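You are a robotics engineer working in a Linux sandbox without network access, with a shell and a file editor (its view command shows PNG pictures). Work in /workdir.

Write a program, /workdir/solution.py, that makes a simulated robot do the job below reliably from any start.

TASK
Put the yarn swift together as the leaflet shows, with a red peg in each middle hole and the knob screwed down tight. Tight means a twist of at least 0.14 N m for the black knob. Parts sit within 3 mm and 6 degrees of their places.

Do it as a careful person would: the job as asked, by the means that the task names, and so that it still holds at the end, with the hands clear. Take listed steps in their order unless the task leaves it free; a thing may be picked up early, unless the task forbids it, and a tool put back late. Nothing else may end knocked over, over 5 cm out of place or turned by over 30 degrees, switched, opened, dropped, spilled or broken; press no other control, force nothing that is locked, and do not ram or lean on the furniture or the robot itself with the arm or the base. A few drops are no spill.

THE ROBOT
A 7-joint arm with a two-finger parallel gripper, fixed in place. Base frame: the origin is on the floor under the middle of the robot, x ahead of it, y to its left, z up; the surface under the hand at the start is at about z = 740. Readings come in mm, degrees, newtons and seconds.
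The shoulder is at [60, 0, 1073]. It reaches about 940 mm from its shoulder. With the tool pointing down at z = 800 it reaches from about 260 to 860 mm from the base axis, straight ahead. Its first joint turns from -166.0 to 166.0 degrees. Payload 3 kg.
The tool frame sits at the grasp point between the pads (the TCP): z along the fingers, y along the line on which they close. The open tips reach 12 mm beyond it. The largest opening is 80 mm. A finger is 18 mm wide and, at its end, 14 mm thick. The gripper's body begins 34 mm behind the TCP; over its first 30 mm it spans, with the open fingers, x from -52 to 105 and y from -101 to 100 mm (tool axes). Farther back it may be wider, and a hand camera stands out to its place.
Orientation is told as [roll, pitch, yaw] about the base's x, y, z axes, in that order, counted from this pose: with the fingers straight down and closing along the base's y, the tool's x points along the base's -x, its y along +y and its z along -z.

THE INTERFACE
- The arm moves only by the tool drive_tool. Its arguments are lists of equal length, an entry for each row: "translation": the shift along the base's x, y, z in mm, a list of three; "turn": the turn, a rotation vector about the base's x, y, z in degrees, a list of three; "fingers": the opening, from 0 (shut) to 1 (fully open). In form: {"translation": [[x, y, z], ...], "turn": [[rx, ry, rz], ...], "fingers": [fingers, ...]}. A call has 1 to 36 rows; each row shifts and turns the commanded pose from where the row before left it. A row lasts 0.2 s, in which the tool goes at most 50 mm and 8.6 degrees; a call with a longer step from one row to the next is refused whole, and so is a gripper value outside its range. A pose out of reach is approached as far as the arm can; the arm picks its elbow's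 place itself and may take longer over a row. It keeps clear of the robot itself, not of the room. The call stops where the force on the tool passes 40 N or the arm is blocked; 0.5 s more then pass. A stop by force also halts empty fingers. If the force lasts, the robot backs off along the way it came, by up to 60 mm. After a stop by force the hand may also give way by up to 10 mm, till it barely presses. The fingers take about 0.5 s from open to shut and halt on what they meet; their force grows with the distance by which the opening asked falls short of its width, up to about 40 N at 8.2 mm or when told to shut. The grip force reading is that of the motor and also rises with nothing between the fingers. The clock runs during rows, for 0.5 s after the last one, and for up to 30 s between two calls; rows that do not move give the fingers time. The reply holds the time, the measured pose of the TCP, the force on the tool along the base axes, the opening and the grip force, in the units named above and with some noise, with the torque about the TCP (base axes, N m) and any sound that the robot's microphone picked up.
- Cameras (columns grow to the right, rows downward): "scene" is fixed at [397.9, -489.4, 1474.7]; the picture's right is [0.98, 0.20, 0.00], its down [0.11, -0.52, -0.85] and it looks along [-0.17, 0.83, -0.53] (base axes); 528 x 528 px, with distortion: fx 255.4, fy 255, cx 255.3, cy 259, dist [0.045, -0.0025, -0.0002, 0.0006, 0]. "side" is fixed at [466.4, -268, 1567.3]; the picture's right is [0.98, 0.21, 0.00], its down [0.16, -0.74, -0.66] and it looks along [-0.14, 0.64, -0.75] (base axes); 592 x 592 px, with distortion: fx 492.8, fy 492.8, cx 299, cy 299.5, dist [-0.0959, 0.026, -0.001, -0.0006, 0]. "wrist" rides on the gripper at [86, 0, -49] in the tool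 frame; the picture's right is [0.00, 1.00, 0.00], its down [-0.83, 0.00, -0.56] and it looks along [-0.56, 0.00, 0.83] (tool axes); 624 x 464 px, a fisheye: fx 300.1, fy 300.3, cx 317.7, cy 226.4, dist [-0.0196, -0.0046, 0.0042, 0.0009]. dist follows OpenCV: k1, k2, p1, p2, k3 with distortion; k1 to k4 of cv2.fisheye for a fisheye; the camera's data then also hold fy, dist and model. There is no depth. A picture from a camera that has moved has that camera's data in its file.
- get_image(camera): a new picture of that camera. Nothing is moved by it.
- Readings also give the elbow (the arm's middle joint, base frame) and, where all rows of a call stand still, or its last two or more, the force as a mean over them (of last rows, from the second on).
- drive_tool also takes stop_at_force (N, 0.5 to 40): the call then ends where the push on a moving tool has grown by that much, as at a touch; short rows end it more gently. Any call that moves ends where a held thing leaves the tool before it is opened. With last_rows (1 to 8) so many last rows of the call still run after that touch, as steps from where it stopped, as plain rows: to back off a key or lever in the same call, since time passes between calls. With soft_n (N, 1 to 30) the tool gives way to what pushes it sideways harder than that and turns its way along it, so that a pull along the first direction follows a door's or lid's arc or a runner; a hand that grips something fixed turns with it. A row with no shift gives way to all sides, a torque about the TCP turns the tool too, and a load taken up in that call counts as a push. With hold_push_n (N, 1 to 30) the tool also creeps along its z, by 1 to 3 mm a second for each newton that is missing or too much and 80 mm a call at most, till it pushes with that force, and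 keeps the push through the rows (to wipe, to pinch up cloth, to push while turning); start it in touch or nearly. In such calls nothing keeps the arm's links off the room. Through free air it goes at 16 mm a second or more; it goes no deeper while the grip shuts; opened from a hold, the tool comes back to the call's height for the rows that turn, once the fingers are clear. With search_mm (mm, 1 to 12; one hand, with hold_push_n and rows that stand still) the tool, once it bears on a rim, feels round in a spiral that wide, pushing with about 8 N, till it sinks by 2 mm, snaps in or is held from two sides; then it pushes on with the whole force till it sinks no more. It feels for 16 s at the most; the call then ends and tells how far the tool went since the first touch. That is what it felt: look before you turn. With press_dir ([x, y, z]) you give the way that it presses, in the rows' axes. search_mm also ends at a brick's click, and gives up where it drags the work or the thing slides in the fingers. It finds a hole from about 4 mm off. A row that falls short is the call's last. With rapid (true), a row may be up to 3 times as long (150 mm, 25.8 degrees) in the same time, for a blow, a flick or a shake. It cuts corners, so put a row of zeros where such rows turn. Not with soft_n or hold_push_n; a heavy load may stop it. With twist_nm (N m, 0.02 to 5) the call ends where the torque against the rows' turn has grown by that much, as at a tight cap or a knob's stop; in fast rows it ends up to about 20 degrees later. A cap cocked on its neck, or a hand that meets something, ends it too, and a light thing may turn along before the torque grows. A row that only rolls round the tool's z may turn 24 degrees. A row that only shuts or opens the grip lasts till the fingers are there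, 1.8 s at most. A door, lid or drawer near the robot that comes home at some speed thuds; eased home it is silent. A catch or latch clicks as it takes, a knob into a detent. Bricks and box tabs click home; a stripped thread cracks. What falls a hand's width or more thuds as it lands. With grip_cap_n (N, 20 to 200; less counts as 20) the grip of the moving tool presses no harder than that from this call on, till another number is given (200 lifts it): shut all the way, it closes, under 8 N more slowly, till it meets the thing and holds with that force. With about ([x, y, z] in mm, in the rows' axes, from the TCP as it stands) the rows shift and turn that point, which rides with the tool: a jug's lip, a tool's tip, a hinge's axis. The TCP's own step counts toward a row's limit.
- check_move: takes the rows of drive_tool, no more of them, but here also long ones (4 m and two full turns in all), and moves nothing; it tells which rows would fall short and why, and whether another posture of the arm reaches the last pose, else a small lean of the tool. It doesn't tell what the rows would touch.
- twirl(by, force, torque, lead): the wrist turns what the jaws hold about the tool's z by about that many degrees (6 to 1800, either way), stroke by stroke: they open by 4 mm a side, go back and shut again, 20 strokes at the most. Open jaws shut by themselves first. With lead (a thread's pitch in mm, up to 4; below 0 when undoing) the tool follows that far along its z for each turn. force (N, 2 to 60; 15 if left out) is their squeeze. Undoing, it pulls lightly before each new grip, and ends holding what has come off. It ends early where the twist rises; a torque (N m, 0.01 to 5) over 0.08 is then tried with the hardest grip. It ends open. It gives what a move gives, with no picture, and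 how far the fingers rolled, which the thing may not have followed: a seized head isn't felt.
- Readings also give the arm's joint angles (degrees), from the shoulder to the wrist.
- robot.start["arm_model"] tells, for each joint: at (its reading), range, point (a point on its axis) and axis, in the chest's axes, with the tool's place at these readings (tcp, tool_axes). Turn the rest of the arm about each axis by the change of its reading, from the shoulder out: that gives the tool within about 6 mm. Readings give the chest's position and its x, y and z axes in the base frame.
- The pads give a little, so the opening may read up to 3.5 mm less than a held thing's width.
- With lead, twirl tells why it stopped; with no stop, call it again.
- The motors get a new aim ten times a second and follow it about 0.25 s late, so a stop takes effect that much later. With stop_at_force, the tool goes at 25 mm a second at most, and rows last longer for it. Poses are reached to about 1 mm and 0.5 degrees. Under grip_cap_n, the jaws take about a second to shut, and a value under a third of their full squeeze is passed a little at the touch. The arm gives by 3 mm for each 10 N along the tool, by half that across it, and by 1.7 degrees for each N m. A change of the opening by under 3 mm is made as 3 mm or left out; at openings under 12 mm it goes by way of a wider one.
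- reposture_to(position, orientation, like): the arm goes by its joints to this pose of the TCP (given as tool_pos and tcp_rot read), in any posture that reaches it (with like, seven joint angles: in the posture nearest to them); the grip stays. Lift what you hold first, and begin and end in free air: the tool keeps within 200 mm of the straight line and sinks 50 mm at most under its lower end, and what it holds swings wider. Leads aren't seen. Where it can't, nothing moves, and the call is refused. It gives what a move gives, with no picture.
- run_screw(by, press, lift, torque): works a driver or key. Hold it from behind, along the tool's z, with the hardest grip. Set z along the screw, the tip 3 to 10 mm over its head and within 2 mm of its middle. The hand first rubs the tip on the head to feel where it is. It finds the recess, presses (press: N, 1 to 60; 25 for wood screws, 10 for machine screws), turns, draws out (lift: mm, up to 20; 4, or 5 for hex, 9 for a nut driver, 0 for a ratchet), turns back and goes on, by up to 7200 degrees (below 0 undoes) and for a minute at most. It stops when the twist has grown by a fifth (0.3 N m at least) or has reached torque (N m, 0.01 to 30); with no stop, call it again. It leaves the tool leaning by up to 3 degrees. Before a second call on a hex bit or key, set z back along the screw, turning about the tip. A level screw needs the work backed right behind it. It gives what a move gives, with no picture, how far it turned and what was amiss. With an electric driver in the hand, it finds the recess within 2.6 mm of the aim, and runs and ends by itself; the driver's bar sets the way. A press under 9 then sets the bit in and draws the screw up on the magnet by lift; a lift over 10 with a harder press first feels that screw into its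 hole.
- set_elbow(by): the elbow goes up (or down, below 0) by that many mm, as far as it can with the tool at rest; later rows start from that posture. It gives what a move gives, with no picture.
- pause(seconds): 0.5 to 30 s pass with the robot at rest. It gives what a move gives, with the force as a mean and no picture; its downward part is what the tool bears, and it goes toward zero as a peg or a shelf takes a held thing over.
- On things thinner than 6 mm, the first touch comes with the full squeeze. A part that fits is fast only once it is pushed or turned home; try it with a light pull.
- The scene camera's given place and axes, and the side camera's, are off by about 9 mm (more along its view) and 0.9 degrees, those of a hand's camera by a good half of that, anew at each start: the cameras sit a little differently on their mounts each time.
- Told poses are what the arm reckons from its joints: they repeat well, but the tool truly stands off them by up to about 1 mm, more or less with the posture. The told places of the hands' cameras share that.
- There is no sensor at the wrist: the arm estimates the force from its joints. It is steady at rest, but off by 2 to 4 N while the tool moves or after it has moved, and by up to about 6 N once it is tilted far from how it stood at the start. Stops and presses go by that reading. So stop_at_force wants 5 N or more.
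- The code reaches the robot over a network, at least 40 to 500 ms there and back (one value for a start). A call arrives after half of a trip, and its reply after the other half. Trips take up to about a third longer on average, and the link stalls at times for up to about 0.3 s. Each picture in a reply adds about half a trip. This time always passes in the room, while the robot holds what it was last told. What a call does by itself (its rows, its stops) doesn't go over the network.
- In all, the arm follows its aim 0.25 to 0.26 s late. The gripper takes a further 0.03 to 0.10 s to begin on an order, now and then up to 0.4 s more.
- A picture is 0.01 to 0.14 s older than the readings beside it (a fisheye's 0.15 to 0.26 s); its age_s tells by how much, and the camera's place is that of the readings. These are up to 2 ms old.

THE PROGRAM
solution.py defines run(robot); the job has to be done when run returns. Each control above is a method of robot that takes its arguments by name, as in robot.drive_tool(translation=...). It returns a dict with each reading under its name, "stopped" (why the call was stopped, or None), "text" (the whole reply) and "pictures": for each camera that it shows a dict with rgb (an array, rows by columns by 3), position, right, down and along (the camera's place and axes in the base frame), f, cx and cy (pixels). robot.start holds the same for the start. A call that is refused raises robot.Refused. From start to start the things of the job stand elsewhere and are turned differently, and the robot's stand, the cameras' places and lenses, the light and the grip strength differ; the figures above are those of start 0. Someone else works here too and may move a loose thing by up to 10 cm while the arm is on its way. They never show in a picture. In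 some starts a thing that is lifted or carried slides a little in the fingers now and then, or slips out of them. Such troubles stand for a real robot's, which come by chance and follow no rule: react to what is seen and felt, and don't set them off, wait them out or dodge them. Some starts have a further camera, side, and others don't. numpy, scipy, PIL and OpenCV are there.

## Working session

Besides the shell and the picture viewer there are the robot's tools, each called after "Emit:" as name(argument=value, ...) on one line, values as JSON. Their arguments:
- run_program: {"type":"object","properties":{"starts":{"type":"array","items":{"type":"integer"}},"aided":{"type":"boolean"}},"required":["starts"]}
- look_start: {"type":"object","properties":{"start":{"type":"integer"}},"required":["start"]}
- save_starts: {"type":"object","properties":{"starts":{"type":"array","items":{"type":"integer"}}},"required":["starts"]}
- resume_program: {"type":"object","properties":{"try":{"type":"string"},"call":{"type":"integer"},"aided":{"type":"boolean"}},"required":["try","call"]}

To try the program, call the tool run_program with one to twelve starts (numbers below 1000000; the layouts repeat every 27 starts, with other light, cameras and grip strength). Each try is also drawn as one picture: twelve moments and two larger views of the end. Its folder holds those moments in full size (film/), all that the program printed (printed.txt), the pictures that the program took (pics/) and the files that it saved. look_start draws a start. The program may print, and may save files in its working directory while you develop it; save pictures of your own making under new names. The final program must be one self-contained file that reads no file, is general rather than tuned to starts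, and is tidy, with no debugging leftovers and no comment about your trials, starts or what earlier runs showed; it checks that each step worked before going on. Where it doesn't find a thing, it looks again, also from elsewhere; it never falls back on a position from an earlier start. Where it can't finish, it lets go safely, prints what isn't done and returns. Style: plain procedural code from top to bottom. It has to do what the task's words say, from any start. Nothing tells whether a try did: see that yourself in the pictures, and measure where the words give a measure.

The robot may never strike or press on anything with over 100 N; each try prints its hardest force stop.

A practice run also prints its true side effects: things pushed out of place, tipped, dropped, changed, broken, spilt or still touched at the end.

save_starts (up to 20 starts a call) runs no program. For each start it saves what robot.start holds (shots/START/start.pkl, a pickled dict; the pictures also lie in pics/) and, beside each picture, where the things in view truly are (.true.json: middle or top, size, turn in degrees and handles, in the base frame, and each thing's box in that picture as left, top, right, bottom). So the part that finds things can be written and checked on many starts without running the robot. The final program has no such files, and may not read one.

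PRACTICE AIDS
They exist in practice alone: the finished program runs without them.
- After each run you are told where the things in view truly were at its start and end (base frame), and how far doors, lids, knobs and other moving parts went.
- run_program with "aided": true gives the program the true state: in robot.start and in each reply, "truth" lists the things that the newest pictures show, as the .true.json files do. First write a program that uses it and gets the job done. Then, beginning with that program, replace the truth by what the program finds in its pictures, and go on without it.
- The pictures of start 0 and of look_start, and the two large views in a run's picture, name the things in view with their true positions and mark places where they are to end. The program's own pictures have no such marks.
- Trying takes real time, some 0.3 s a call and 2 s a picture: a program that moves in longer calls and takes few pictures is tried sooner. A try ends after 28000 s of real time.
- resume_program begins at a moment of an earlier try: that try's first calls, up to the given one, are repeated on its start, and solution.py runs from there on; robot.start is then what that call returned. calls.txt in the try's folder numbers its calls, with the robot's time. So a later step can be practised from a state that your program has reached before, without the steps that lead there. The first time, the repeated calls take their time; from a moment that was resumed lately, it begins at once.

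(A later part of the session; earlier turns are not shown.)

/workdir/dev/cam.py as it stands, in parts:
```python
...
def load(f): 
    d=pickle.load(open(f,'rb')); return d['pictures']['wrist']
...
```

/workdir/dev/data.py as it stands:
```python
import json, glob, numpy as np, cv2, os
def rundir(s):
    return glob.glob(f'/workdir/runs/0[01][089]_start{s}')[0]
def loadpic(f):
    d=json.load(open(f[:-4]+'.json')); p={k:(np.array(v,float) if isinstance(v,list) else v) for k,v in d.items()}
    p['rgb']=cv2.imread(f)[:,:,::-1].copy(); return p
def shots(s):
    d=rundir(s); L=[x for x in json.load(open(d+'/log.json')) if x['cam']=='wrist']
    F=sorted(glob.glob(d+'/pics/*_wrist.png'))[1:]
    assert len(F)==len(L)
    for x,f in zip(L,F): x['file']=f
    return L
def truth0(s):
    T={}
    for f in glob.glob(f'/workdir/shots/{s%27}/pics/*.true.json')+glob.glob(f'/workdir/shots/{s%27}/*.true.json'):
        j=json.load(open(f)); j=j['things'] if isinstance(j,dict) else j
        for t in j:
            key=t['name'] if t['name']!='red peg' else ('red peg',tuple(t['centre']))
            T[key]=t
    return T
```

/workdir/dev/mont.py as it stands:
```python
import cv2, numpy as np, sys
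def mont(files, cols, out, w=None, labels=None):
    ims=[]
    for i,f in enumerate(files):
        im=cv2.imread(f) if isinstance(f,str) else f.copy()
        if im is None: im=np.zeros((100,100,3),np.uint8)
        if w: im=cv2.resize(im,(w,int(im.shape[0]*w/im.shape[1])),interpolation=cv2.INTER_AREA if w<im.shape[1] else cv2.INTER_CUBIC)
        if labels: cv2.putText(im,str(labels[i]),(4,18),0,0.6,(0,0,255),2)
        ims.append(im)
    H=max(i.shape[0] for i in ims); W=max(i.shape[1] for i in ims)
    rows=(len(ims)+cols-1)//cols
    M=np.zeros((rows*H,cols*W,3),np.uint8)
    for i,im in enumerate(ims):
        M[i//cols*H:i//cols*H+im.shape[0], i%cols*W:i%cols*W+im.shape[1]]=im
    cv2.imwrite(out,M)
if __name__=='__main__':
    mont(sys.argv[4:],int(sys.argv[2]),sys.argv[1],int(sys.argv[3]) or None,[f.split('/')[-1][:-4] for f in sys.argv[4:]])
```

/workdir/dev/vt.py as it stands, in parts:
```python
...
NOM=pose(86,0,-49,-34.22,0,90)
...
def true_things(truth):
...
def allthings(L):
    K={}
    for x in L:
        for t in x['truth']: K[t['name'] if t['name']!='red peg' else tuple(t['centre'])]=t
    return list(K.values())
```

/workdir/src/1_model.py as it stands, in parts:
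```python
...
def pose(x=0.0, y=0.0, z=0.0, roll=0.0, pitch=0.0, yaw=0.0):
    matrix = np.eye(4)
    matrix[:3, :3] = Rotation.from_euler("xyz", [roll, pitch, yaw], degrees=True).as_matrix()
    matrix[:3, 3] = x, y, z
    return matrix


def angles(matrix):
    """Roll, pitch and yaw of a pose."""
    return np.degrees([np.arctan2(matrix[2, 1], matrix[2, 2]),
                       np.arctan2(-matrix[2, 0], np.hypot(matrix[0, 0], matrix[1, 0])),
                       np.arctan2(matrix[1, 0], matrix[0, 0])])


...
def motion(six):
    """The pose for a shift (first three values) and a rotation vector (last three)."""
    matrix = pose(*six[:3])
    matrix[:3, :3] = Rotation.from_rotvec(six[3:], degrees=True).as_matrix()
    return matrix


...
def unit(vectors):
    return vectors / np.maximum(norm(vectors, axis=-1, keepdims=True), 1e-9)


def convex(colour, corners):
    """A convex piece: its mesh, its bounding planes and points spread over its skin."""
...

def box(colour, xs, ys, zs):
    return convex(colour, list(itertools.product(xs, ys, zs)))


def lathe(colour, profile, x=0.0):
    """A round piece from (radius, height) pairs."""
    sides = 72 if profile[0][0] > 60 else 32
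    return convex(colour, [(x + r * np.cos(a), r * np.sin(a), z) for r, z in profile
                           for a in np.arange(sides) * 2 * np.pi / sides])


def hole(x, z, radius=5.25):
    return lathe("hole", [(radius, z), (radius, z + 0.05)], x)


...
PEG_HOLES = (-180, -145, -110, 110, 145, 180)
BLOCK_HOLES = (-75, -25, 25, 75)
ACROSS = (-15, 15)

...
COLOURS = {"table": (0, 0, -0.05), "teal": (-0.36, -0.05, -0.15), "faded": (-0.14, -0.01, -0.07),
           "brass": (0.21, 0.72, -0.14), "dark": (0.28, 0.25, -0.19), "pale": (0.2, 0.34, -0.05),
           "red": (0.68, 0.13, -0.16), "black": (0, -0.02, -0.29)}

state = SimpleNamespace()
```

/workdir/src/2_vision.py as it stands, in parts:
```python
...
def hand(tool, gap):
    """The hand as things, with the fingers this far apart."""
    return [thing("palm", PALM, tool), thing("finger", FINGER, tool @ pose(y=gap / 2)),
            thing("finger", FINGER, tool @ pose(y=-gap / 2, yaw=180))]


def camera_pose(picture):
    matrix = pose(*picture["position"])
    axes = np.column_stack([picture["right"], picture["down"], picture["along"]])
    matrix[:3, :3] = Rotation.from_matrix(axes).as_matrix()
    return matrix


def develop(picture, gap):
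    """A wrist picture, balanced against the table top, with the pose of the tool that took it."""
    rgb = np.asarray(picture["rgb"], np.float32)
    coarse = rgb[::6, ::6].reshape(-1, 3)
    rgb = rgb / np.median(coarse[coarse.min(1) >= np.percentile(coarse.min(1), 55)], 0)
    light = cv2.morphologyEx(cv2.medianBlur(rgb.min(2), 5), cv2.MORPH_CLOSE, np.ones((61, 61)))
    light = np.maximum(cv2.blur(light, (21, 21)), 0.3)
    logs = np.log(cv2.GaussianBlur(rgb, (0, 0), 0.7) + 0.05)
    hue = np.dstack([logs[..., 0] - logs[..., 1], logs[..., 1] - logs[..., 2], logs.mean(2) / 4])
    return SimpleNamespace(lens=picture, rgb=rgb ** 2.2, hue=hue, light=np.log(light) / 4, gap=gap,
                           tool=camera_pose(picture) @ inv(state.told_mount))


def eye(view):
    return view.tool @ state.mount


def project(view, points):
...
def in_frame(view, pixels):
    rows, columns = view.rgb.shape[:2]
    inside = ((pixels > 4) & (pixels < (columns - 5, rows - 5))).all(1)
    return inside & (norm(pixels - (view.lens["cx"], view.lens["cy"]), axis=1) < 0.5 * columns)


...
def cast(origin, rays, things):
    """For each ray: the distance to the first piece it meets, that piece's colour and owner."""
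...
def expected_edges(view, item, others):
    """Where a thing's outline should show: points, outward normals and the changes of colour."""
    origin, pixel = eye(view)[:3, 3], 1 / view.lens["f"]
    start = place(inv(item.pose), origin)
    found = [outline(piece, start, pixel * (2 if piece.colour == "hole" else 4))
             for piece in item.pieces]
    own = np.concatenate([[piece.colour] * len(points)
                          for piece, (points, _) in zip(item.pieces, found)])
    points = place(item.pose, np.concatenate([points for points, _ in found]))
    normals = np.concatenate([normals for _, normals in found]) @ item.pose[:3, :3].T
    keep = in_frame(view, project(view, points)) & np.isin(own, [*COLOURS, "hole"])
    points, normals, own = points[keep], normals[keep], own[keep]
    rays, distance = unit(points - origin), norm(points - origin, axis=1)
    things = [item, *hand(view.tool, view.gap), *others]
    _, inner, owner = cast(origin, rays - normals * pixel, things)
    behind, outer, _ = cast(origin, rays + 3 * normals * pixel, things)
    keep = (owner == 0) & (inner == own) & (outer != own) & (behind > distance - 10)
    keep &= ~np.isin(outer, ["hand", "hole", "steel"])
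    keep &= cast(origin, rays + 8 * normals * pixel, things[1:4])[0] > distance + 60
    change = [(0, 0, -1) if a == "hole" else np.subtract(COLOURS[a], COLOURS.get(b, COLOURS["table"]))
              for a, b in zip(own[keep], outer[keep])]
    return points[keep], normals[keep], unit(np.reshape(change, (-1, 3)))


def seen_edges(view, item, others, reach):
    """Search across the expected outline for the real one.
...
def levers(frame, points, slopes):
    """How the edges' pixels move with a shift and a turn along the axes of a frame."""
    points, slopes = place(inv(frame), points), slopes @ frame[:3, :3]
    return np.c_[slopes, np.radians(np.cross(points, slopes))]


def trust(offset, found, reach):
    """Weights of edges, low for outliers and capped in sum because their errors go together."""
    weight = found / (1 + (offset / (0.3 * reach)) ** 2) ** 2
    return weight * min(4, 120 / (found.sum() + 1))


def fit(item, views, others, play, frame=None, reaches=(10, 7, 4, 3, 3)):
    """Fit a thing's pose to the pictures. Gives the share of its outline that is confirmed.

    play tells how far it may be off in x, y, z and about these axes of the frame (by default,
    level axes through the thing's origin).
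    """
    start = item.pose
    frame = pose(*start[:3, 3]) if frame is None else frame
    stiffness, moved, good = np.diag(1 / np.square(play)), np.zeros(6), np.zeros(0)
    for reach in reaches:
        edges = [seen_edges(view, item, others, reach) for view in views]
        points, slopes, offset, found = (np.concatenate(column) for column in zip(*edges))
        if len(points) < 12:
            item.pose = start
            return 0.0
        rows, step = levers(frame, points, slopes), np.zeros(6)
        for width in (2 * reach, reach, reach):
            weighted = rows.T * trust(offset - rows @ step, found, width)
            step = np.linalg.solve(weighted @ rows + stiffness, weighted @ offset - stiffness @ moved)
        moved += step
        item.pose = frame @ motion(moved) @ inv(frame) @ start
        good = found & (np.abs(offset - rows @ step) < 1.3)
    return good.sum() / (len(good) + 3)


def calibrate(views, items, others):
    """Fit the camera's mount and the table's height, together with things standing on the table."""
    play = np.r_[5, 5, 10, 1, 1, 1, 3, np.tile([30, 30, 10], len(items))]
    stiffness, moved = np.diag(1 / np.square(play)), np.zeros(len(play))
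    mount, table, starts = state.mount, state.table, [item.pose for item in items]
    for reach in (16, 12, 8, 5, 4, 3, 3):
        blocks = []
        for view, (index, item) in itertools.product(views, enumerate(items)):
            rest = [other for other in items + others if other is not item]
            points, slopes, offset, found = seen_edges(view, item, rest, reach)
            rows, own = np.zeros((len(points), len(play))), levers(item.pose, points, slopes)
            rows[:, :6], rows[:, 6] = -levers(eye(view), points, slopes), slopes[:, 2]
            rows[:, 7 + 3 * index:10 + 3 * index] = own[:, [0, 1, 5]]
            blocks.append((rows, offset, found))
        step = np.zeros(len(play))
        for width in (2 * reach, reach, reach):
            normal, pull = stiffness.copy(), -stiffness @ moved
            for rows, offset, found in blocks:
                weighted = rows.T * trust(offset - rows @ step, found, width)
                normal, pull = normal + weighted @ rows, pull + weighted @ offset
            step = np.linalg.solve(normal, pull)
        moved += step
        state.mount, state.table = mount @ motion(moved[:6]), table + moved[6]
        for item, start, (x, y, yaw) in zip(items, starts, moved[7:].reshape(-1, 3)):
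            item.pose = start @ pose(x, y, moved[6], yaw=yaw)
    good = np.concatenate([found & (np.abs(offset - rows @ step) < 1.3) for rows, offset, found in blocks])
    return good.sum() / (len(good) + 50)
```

```bash
cd /workdir; python3 - <<'EOF'
s=open('src/1_model.py').read()
a=s.index('def box(colour'); b=s.index('def lathe(')
s=s[:a]+'''def box(colour, xs, ys, zs, bevel=0.0):
    corners = np.array(list(itertools.product(xs, ys, zs)), float)
    inward = bevel * np.sign(corners.mean(0) - corners)
    return convex(colour, np.concatenate([corners + inward * (1 - axis) for axis in np.eye(3)]))


'''+s[b:]
s=s.replace('''def hole(x, z, radius=5.25):''','''def hole(x, z, radius=5.15):''')
a=s.index('ACROSS = '); b=s.index('PALM = ')
s=s[:a]+'''ACROSS = (-14.9, 14.9)

FOOT = [lathe("teal", [(69, 0), (70, 11), (69, 13.6), (30, 29)]),
        lathe("teal", [(29, 27), (22.4, 34)]),
        lathe("steel", [(5, 34), (5, 66), (4, 81)])]
COLLAR = [lathe("brass", [(17.9, 0), (18.2, 14)]), hole(0, 14, 5.8)]
DARK_ARM = [box("dark", (-205, -15.2), ACROSS, (0, 20), 0.7),
            box("dark", (15.2, 205), ACROSS, (0, 20), 0.7),
            box("notch", (-30, 30), (-14.8, 14.8), (0.1, 10), 0.7),
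            *[hole(x, 20) for x in PEG_HOLES]]
PALE_ARM = [box("pale", (-205, -15.2), ACROSS, (0, 20), 0.7),
            box("pale", (15.2, 205), ACROSS, (0, 20), 0.7),
            box("pale", (-17, 17), ACROSS, (10, 20), 0.7),
            *[hole(x, 20) for x in (0, *PEG_HOLES)]]
KNOB = [lathe("black", [(10.1, 0), (11, 10)]),
        lathe("black", [(11, 9), (15.9, 13.3), (16.6, 26.5), (13.9, 30)])]
PEG = [lathe("tenon", [(4, 0), (4.7, 1.5), (4.7, 15)]), lathe("red", [(7.5, 14.5), (7.95, 90)]),
       lathe("red", [(8, 87.3), (10.8, 94.3), (10.85, 102.6), (9.8, 104.7), (5.2, 108)])]
BLOCK = [box("pale", (-100, 100), (-30, 30), (0, 18), 0.9)]
LEAFLET = [convex("paper", [(x, y, z) for x in (-212, 212)
                            for y, z in ((-4, 0), (130, 267), (140, 267), (195, 0))])]

'''+s[b:]
s=s.replace('''"red": (0.68, 0.13, -0.16), "black": (0, -0.02, -0.29)}''','''"red": (0.68, 0.13, -0.16), "black": (0, -0.02, -0.29)}
EDGE_COLOURS = {**COLOURS, "notch": (0.28, 0.25, -0.27)}''')
open('src/1_model.py','w').write(s)

s=open('src/2_vision.py').read()
s=s.replace('np.isin(own, [*COLOURS, "hole"])','np.isin(own, [*EDGE_COLOURS, "hole"])')
s=s.replace('["hand", "hole", "steel"]','["hand", "hole", "steel", "tenon"]')
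s=s.replace('''    change = [(0, 0, -1) if a == "hole" else np.subtract(COLOURS[a], COLOURS.get(b, COLOURS["table"]))
''','''    change = [(0, 0, -1) if a == "hole"
              else np.subtract(EDGE_COLOURS[a], EDGE_COLOURS.get(b, COLOURS["table"]))
''')
s=s.replace('''    return SimpleNamespace(lens=picture, rgb=rgb ** 2.2, hue=hue, light=np.log(light) / 4, gap=gap,
                           tool=camera_pose(picture) @ inv(state.told_mount))''','''    level = hue - np.log(light)[..., None] * np.float32([0, 0, 0.25])
    label = np.argmin([np.square(level - np.float32(colour)).sum(2) for colour in COLOURS.values()], 0)
    return SimpleNamespace(lens=picture, rgb=rgb ** 2.2, hue=hue, label=label, gap=gap,
                           tool=camera_pose(picture) @ inv(state.told_mount))''')
a=s.index('def calibrate(')
s=s[:a]+'''def calibrate(views, items, others, reaches):
    """Fit the camera's mount and the table's height, together with things standing on the table.

    Gives the share of their outlines that is confirmed.
    """
    play = np.r_[6, 6, 10, 1, 1, 1, 1, np.tile([30, 30, 10], len(items)),
                 np.tile([0.5, 0.5, 0.5, 0.1, 0.1, 0.1], len(views))]
    first_view = 7 + 3 * len(items)
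    stiffness, moved = np.diag(1 / np.square(play)), np.zeros(len(play))
    mount, table = state.mount, state.table
    starts, tools = [item.pose for item in items], [view.tool for view in views]
    for reach in reaches:
        blocks = []
        for (v, view), (i, item) in itertools.product(enumerate(views), enumerate(items)):
            rest = [other for other in items + others if other is not item]
            points, slopes, offset, found = seen_edges(view, item, rest, reach)
            rows = np.zeros((len(points), len(play)))
            rows[:, :6], rows[:, 6] = -levers(eye(view), points, slopes), slopes[:, 2]
            rows[:, 7 + 3 * i + np.arange(3)] = levers(item.pose, points, slopes)[:, [0, 1, 5]]
            rows[:, first_view + 6 * v + np.arange(6)] = -levers(view.tool, points, slopes)
            blocks.append((rows, offset, found))
        step, confirmed = solve(blocks, stiffness, moved, reach)
        moved += step
        state.mount, state.table = mount @ motion(moved[:6]), table + moved[6]
        for item, start, (x, y, yaw) in zip(items, starts, moved[7:first_view].reshape(-1, 3)):
            item.pose = start @ pose(x, y, moved[6], yaw=yaw)
        for view, tool, six in zip(views, tools, moved[first_view:].reshape(-1, 6)):
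            view.tool = tool @ motion(six)
    for view, tool in zip(views, tools):
        view.tool = tool
    return confirmed


def colour_map(views, colours, height, grid, hiding):
    """A plan of the plane at this height: the share of pictures that show these colours there."""
    points = np.c_[grid.reshape(-1, 2), np.full(grid[..., 0].size, height)]
    shown, seen = np.zeros(len(points)), np.zeros(len(points))
    for view in views:
        pixels, origin = project(view, points), eye(view)[:3, 3]
        index = np.flatnonzero(in_frame(view, pixels))
        rays = points[index] - origin
        index = index[cast(origin, unit(rays), hand(view.tool, view.gap) + hiding)[0] > norm(rays, axis=1)]
        column, row = pixels[index].round().astype(int).T
        seen[index] += 1
        shown[index] += np.isin(view.label[row, column], [list(COLOURS).index(c) for c in colours])
    return (shown / np.maximum(seen, 1)).reshape(grid.shape[:2]).astype(np.float32)


def stencil_matches(views, stencil, yaws, hiding, count):
    """The best places (score, pose on the table) for a stencil of coloured, rounded bars."""
    cell = 4
    xs, ys = np.arange(-400, 1200, cell), np.arange(-1100, 1100, cell)
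    grid = np.stack(np.meshgrid(xs, ys, indexing="ij"), -1)
    scores = np.zeros((len(yaws), len(xs), len(ys)), np.float32)
    for colours, height, bars in stencil:
        plan = colour_map(views, colours, state.table + height, grid, hiding)
        size = max(np.hypot(abs(x) + length / 2, y) + width / 2 + 20 for x, y, length, width in bars)
        offsets = np.arange(-int(size / cell), int(size / cell) + 1) * cell
        u, v = np.meshgrid(offsets, offsets, indexing="ij")
        for score, yaw in zip(scores, np.radians(yaws)):
            along, across = u * np.cos(yaw) + v * np.sin(yaw), v * np.cos(yaw) - u * np.sin(yaw)
            out = np.min([np.hypot(np.maximum(abs(along - x) - (length - width) / 2, 0), across - y)
                          - width / 2 for x, y, length, width in bars], 0)
            inside, ring = out < 0, (out > 10) & (out < 22)
            score += cv2.filter2D(plan, -1, inside / inside.sum() - ring / ring.sum()) / len(stencil)
    best, matches = scores.max(0), []
    for _ in range(count):
        i, j = np.unravel_index(best.argmax(), best.shape)
        matches.append((best[i, j], pose(xs[i], ys[j], state.table, yaw=yaws[scores[:, i, j].argmax()])))
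        best[norm(grid - grid[i, j], axis=2) < 40] = -1
    return matches
'''
a=s.index('def trust('); b=s.index('def fit(')
s=s[:a]+'''def solve(blocks, stiffness, moved, reach):
    """One robust least-squares step from blocks of edges, and the share of edges that agree."""
    step = np.zeros(len(moved))
    for width in (0.6 * reach, 0.3 * reach, 0.3 * reach):
        normal, pull = stiffness, -stiffness @ moved
        for rows, offset, found in blocks:
            # The edges of one thing err together, so their joint weight is capped.
            weight = found * min(4, 120 / (found.sum() + 1))
            weighted = rows.T * weight / (1 + ((offset - rows @ step) / width) ** 2) ** 2
            normal, pull = normal + weighted @ rows, pull + weighted @ offset
        step = np.linalg.solve(normal, pull)
    agree = np.concatenate([found & (abs(offset - rows @ step) < 1.3) for rows, offset, found in blocks])
    return step, agree.sum() / (len(agree) + 4)


'''+s[b:]
a=s.index('    stiffness, moved, good = np.diag'); b=s.index('def calibrate(')
s=s[:a]+'''    stiffness, moved = np.diag(1 / np.square(play)), np.zeros(6)
    for reach in reaches:
        edges = [seen_edges(view, item, others, reach) for view in views]
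        blocks = [(levers(frame, points, slopes), offset, found) for points, slopes, offset, found in edges]
        step, confirmed = solve(blocks, stiffness, moved, reach)
        moved += step
        item.pose = frame @ motion(moved) @ inv(frame) @ start
    return confirmed


'''+s[b:]
open('src/2_vision.py','w').write(s)
EOF
cat > /tmp/t4.py <<'EOF'
from vt import *
import pickle
MT=pickle.load(open('dev/mounts.pkl','rb'))
TE=('teal','faded')
ST={'swift foot':([(('teal',),12,[(0,0,136,136)])],[0]),
 'brass collar':([(('brass',),10,[(0,0,34,34)])],[0]),
 'black knob':([(('black',),22,[(0,0,30,30)])],[0]),
 'dark lower arm':([(('dark',),14,[(0,0,410,28)])],range(0,180,3)),
 'pale upper arm':([(('pale',),18,[(0,0,410,28)])],range(0,180,3)),
 'peg block':([(('pale','red'),14,[(0,0,200,56)]),(('red',),100,[(x,0,20,20) for x in BLOCK_HOLES])],range(0,180,5)),
 'leaflet':([(TE,150,[(-153,76,80,44),(-51,70,56,30),(51,73,32,22),(153,72,32,22)]),(TE,38,[(-50,15,30,16),(52,21,36,22),(153,26,26,26)])],range(0,360,4))}
for s in range(int(sys.argv[1]),54,2):
    L=shots(s); V=[develop(loadpic(x['file']),80) for x in L[1:4]]
    state.mount=NOM.copy(); state.table=740.
    T={t.name:t for t in true_things(allthings(L[:4]) if s==38 else allthings(L))}; out=[]; t0=time.time()
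    for n,(st,yaws) in ST.items():
        m=stencil_matches(V,st,list(yaws),[],3)
        if n not in T: out.append(n[:5]+' --'); continue
        d=[norm(p[:2,3]-T[n].pose[:2,3]) for _,p in m]; k=int(np.argmin(d)); dy=(angles(m[k][1])[2]-angles(T[n].pose)[2]+90)%180-90
        far=[x[0] for x,e in zip(m,d) if e>100]
        out.append(f"{n[:4]} #{k} {m[k][0]:.2f}/{max(far+[0]):.2f} d{d[k]:.0f}"+(f" {dy:.0f}" if len(yaws)>1 else ''))
    print(s,' | '.join(out),round(time.time()-t0,1),flush=True)
EOF
dev/py /tmp/t4.py 27 > /tmp/o1 & sleep 1; dev/py /tmp/t4.py 28 > /tmp/o2; wait; sort /tmp/o1 /tmp/o2
```

```text
27 swif #0 0.86/0.39 d9 | bras #0 0.77/0.48 d3 | blac #0 0.87/0.79 d5 | dark #0 0.96/0.00 d5 1 | pale #0 0.93/0.00 d2 -1 | peg  #0 0.76/0.00 d4 2 | leaf #0 0.45/0.35 d3 -2 4.0
28 swif #0 0.93/0.43 d2 | bras #0 0.81/0.13 d4 | blac #0 0.84/0.83 d9 | dark #0 0.93/0.00 d4 0 | pale #0 0.86/0.82 d8 -1 | peg  #0 0.67/0.00 d3 1 | leaf #0 0.44/0.38 d17 -1 4.2
29 swif #0 0.89/0.00 d16 | bras #0 0.89/0.38 d16 | blac #0 0.90/0.80 d16 | dark #0 0.95/0.00 d15 1 | pale #0 0.92/0.00 d11 2 | peg  #0 0.63/0.00 d9 1 | leaf #0 0.40/0.35 d6 -0 4.1
30 swif #0 0.90/0.41 d3 | bras #0 0.84/0.05 d8 | blac #0 0.97/0.84 d8 | dark #0 0.98/0.00 d5 0 | pale #0 0.94/0.92 d5 2 | peg  #0 0.72/0.00 d6 3 | leaf #0 0.46/0.38 d22 -2 4.1
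31 swif #0 0.87/0.00 d6 | bras #0 0.79/0.43 d5 | blac #0 0.93/0.84 d11 | dark #0 0.93/0.00 d6 -1 | pale #0 0.92/0.00 d11 -1 | peg  #0 0.74/0.00 d5 -2 | leaf #0 0.43/0.35 d15 -1 3.9
32 swif #0 0.89/0.00 d16 | bras #0 0.81/0.03 d7 | blac #0 0.97/0.83 d6 | dark #0 0.99/0.00 d5 1 | pale #0 0.95/0.00 d6 1 | peg  #0 0.71/0.00 d5 1 | leaf #0 0.40/0.34 d5 -0 4.1
33 swif #0 0.85/0.00 d11 | bras #0 0.78/0.44 d9 | blac #0 0.87/0.64 d8 | dark #0 0.96/0.00 d10 1 | pale #0 0.92/0.00 d9 -1 | peg  #0 0.66/0.00 d14 0 | leaf #0 0.36/0.31 d15 -0 4.2
34 swif #0 0.90/0.00 d7 | bras #0 0.83/0.04 d3 | blac #0 0.93/0.83 d13 | dark #0 0.96/0.00 d5 0 | pale #0 0.93/0.00 d4 0 | peg  #0 0.79/0.00 d4 1 | leaf #0 0.44/0.42 d11 -1 4.3
35 swif #0 0.87/0.38 d5 | bras #0 0.87/0.43 d5 | blac #0 0.97/0.83 d4 | dark #0 0.99/0.00 d2 0 | pale #0 0.96/0.00 d7 0 | peg  #0 0.80/0.00 d6 -1 | leaf #0 0.42/0.36 d13 -3 4.0
36 swif #0 0.84/0.50 d6 | bras #0 0.86/0.30 d3 | blac #1 0.88/0.91 d6 | dark #0 0.93/0.00 d1 -2 | pale #0 0.85/0.00 d3 -1 | peg  #0 0.67/0.00 d5 -3 | leaf #0 0.43/0.34 d6 -2 4.0
37 swif #0 0.86/0.32 d4 | bras #0 0.88/0.14 d0 | blac #0 0.98/0.60 d1 | dark #0 0.99/0.00 d1 -1 | pale #0 0.96/0.00 d3 -1 | peg  #0 0.68/0.00 d2 -2 | leaf #0 0.42/0.34 d13 -1 3.9
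38 swif #0 0.87/0.00 d2 | bras #0 0.87/0.08 d5 | blac #0 0.91/0.83 d3 | dark #0 0.99/0.00 d5 1 | pale #0 0.92/0.00 d9 0 | peg b -- | leafl -- 4.2
39 swif #0 0.88/0.35 d7 | bras #0 0.78/0.49 d10 | blac #0 0.87/0.82 d8 | dark #0 0.91/0.00 d9 -1 | pale #0 0.80/0.00 d9 0 | peg  #0 0.64/0.00 d5 -2 | leaf #0 0.35/0.34 d24 1 4.1
40 swif #0 0.87/0.00 d3 | bras #0 0.93/0.21 d3 | blac #0 0.98/0.71 d2 | dark #0 0.94/0.00 d3 1 | pale #0 0.94/0.00 d7 -1 | peg  #0 0.71/0.00 d3 3 | leaf #0 0.49/0.37 d9 -2 4.2
41 swif #0 0.94/0.37 d10 | bras #0 0.85/0.07 d9 | blac #0 0.85/0.84 d9 | dark #0 0.92/0.00 d8 0 | pale #0 0.94/0.88 d16 0 | peg  #0 0.69/0.00 d12 1 | leaf #0 0.37/0.32 d25 -1 4.0
42 swif #0 0.86/0.39 d14 | bras #0 0.87/0.37 d14 | blac #0 0.95/0.80 d17 | dark #0 0.98/0.00 d13 1 | pale #0 0.92/0.00 d12 -1 | peg  #0 0.71/0.00 d15 3 | leaf #0 0.43/0.31 d12 -1 4.1
43 swif #0 0.84/0.34 d1 | bras #0 0.75/0.45 d5 | blac #0 0.86/0.70 d6 | dark #0 0.98/0.00 d7 0 | pale #0 0.90/0.00 d6 1 | peg  #0 0.71/0.00 d4 3 | leaf #0 0.41/0.33 d12 -0 4.0
44 swif #0 0.84/0.00 d4 | bras #0 0.83/0.35 d3 | blac #0 0.92/0.83 d4 | dark #0 0.93/0.00 d5 0 | pale #0 0.90/0.00 d6 1 | peg  #0 0.76/0.00 d9 1 | leaf #0 0.42/0.34 d17 -0 4.3
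45 swif #0 0.88/0.00 d14 | bras #0 0.84/0.04 d9 | blac #0 0.96/0.75 d8 | dark #0 0.99/0.00 d8 0 | pale #0 0.95/0.00 d8 -1 | peg  #0 0.71/0.00 d9 0 | leaf #0 0.44/0.39 d12 -1 4.2
46 swif #0 0.85/0.41 d7 | bras #0 0.91/0.44 d8 | blac #0 0.94/0.83 d4 | dark #0 0.95/0.00 d3 0 | pale #0 0.95/0.00 d8 0 | peg  #0 0.76/0.00 d8 1 | leaf #0 0.41/0.33 d7 -1 4.1
47 swif #0 0.93/0.00 d1 | bras #0 0.95/0.08 d2 | blac #0 0.98/0.81 d1 | dark #0 0.99/0.00 d4 0 | pale #0 0.93/0.00 d4 2 | peg  #0 0.69/0.00 d2 -1 | leaf #0 0.46/0.36 d17 -1 4.1
48 swif #0 0.88/0.00 d5 | bras #0 0.91/0.06 d5 | blac #0 0.96/0.64 d6 | dark #0 0.99/0.00 d4 -1 | pale #0 0.94/0.00 d4 -2 | peg  #0 0.73/0.00 d4 0 | leaf #0 0.43/0.37 d14 -2 3.9
49 swif #0 0.87/0.00 d15 | bras #0 0.84/0.07 d9 | blac #0 0.96/0.63 d8 | dark #0 0.98/0.00 d8 -1 | pale #0 0.95/0.00 d12 -1 | peg  #0 0.67/0.00 d10 -1 | leaf #0 0.45/0.35 d2 -3 3.9
50 swif #0 0.85/0.40 d4 | bras #0 0.81/0.46 d9 | blac #0 0.90/0.80 d7 | dark #0 0.91/0.00 d2 -1 | pale #0 0.92/0.88 d1 -1 | peg  #0 0.67/0.00 d9 1 | leaf #0 0.38/0.33 d10 -0 4.1
51 swif #0 0.85/0.39 d16 | bras #0 0.87/0.09 d9 | blac #0 0.92/0.69 d13 | dark #0 0.98/0.00 d5 -1 | pale #0 0.95/0.00 d7 -1 | peg  #0 0.69/0.00 d13 0 | leaf #0 0.43/0.31 d3 -3 4.3
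52 swif #0 0.82/0.44 d10 | bras #0 0.69/0.04 d14 | blac #0 0.80/0.75 d13 | dark #0 0.86/0.00 d10 0 | pale #0 0.86/0.00 d7 -2 | peg  #0 0.61/0.00 d8 -3 | leaf #0 0.39/0.31 d16 -1 4.4
53 swif #0 0.90/0.00 d8 | bras #0 0.85/0.07 d4 | blac #0 0.93/0.80 d8 | dark #0 0.95/0.00 d7 1 | pale #0 0.87/0.00 d6 -1 | peg  #0 0.70/0.00 d9 0 | leaf #0 0.39/0.33 d26 -2 4.2
```

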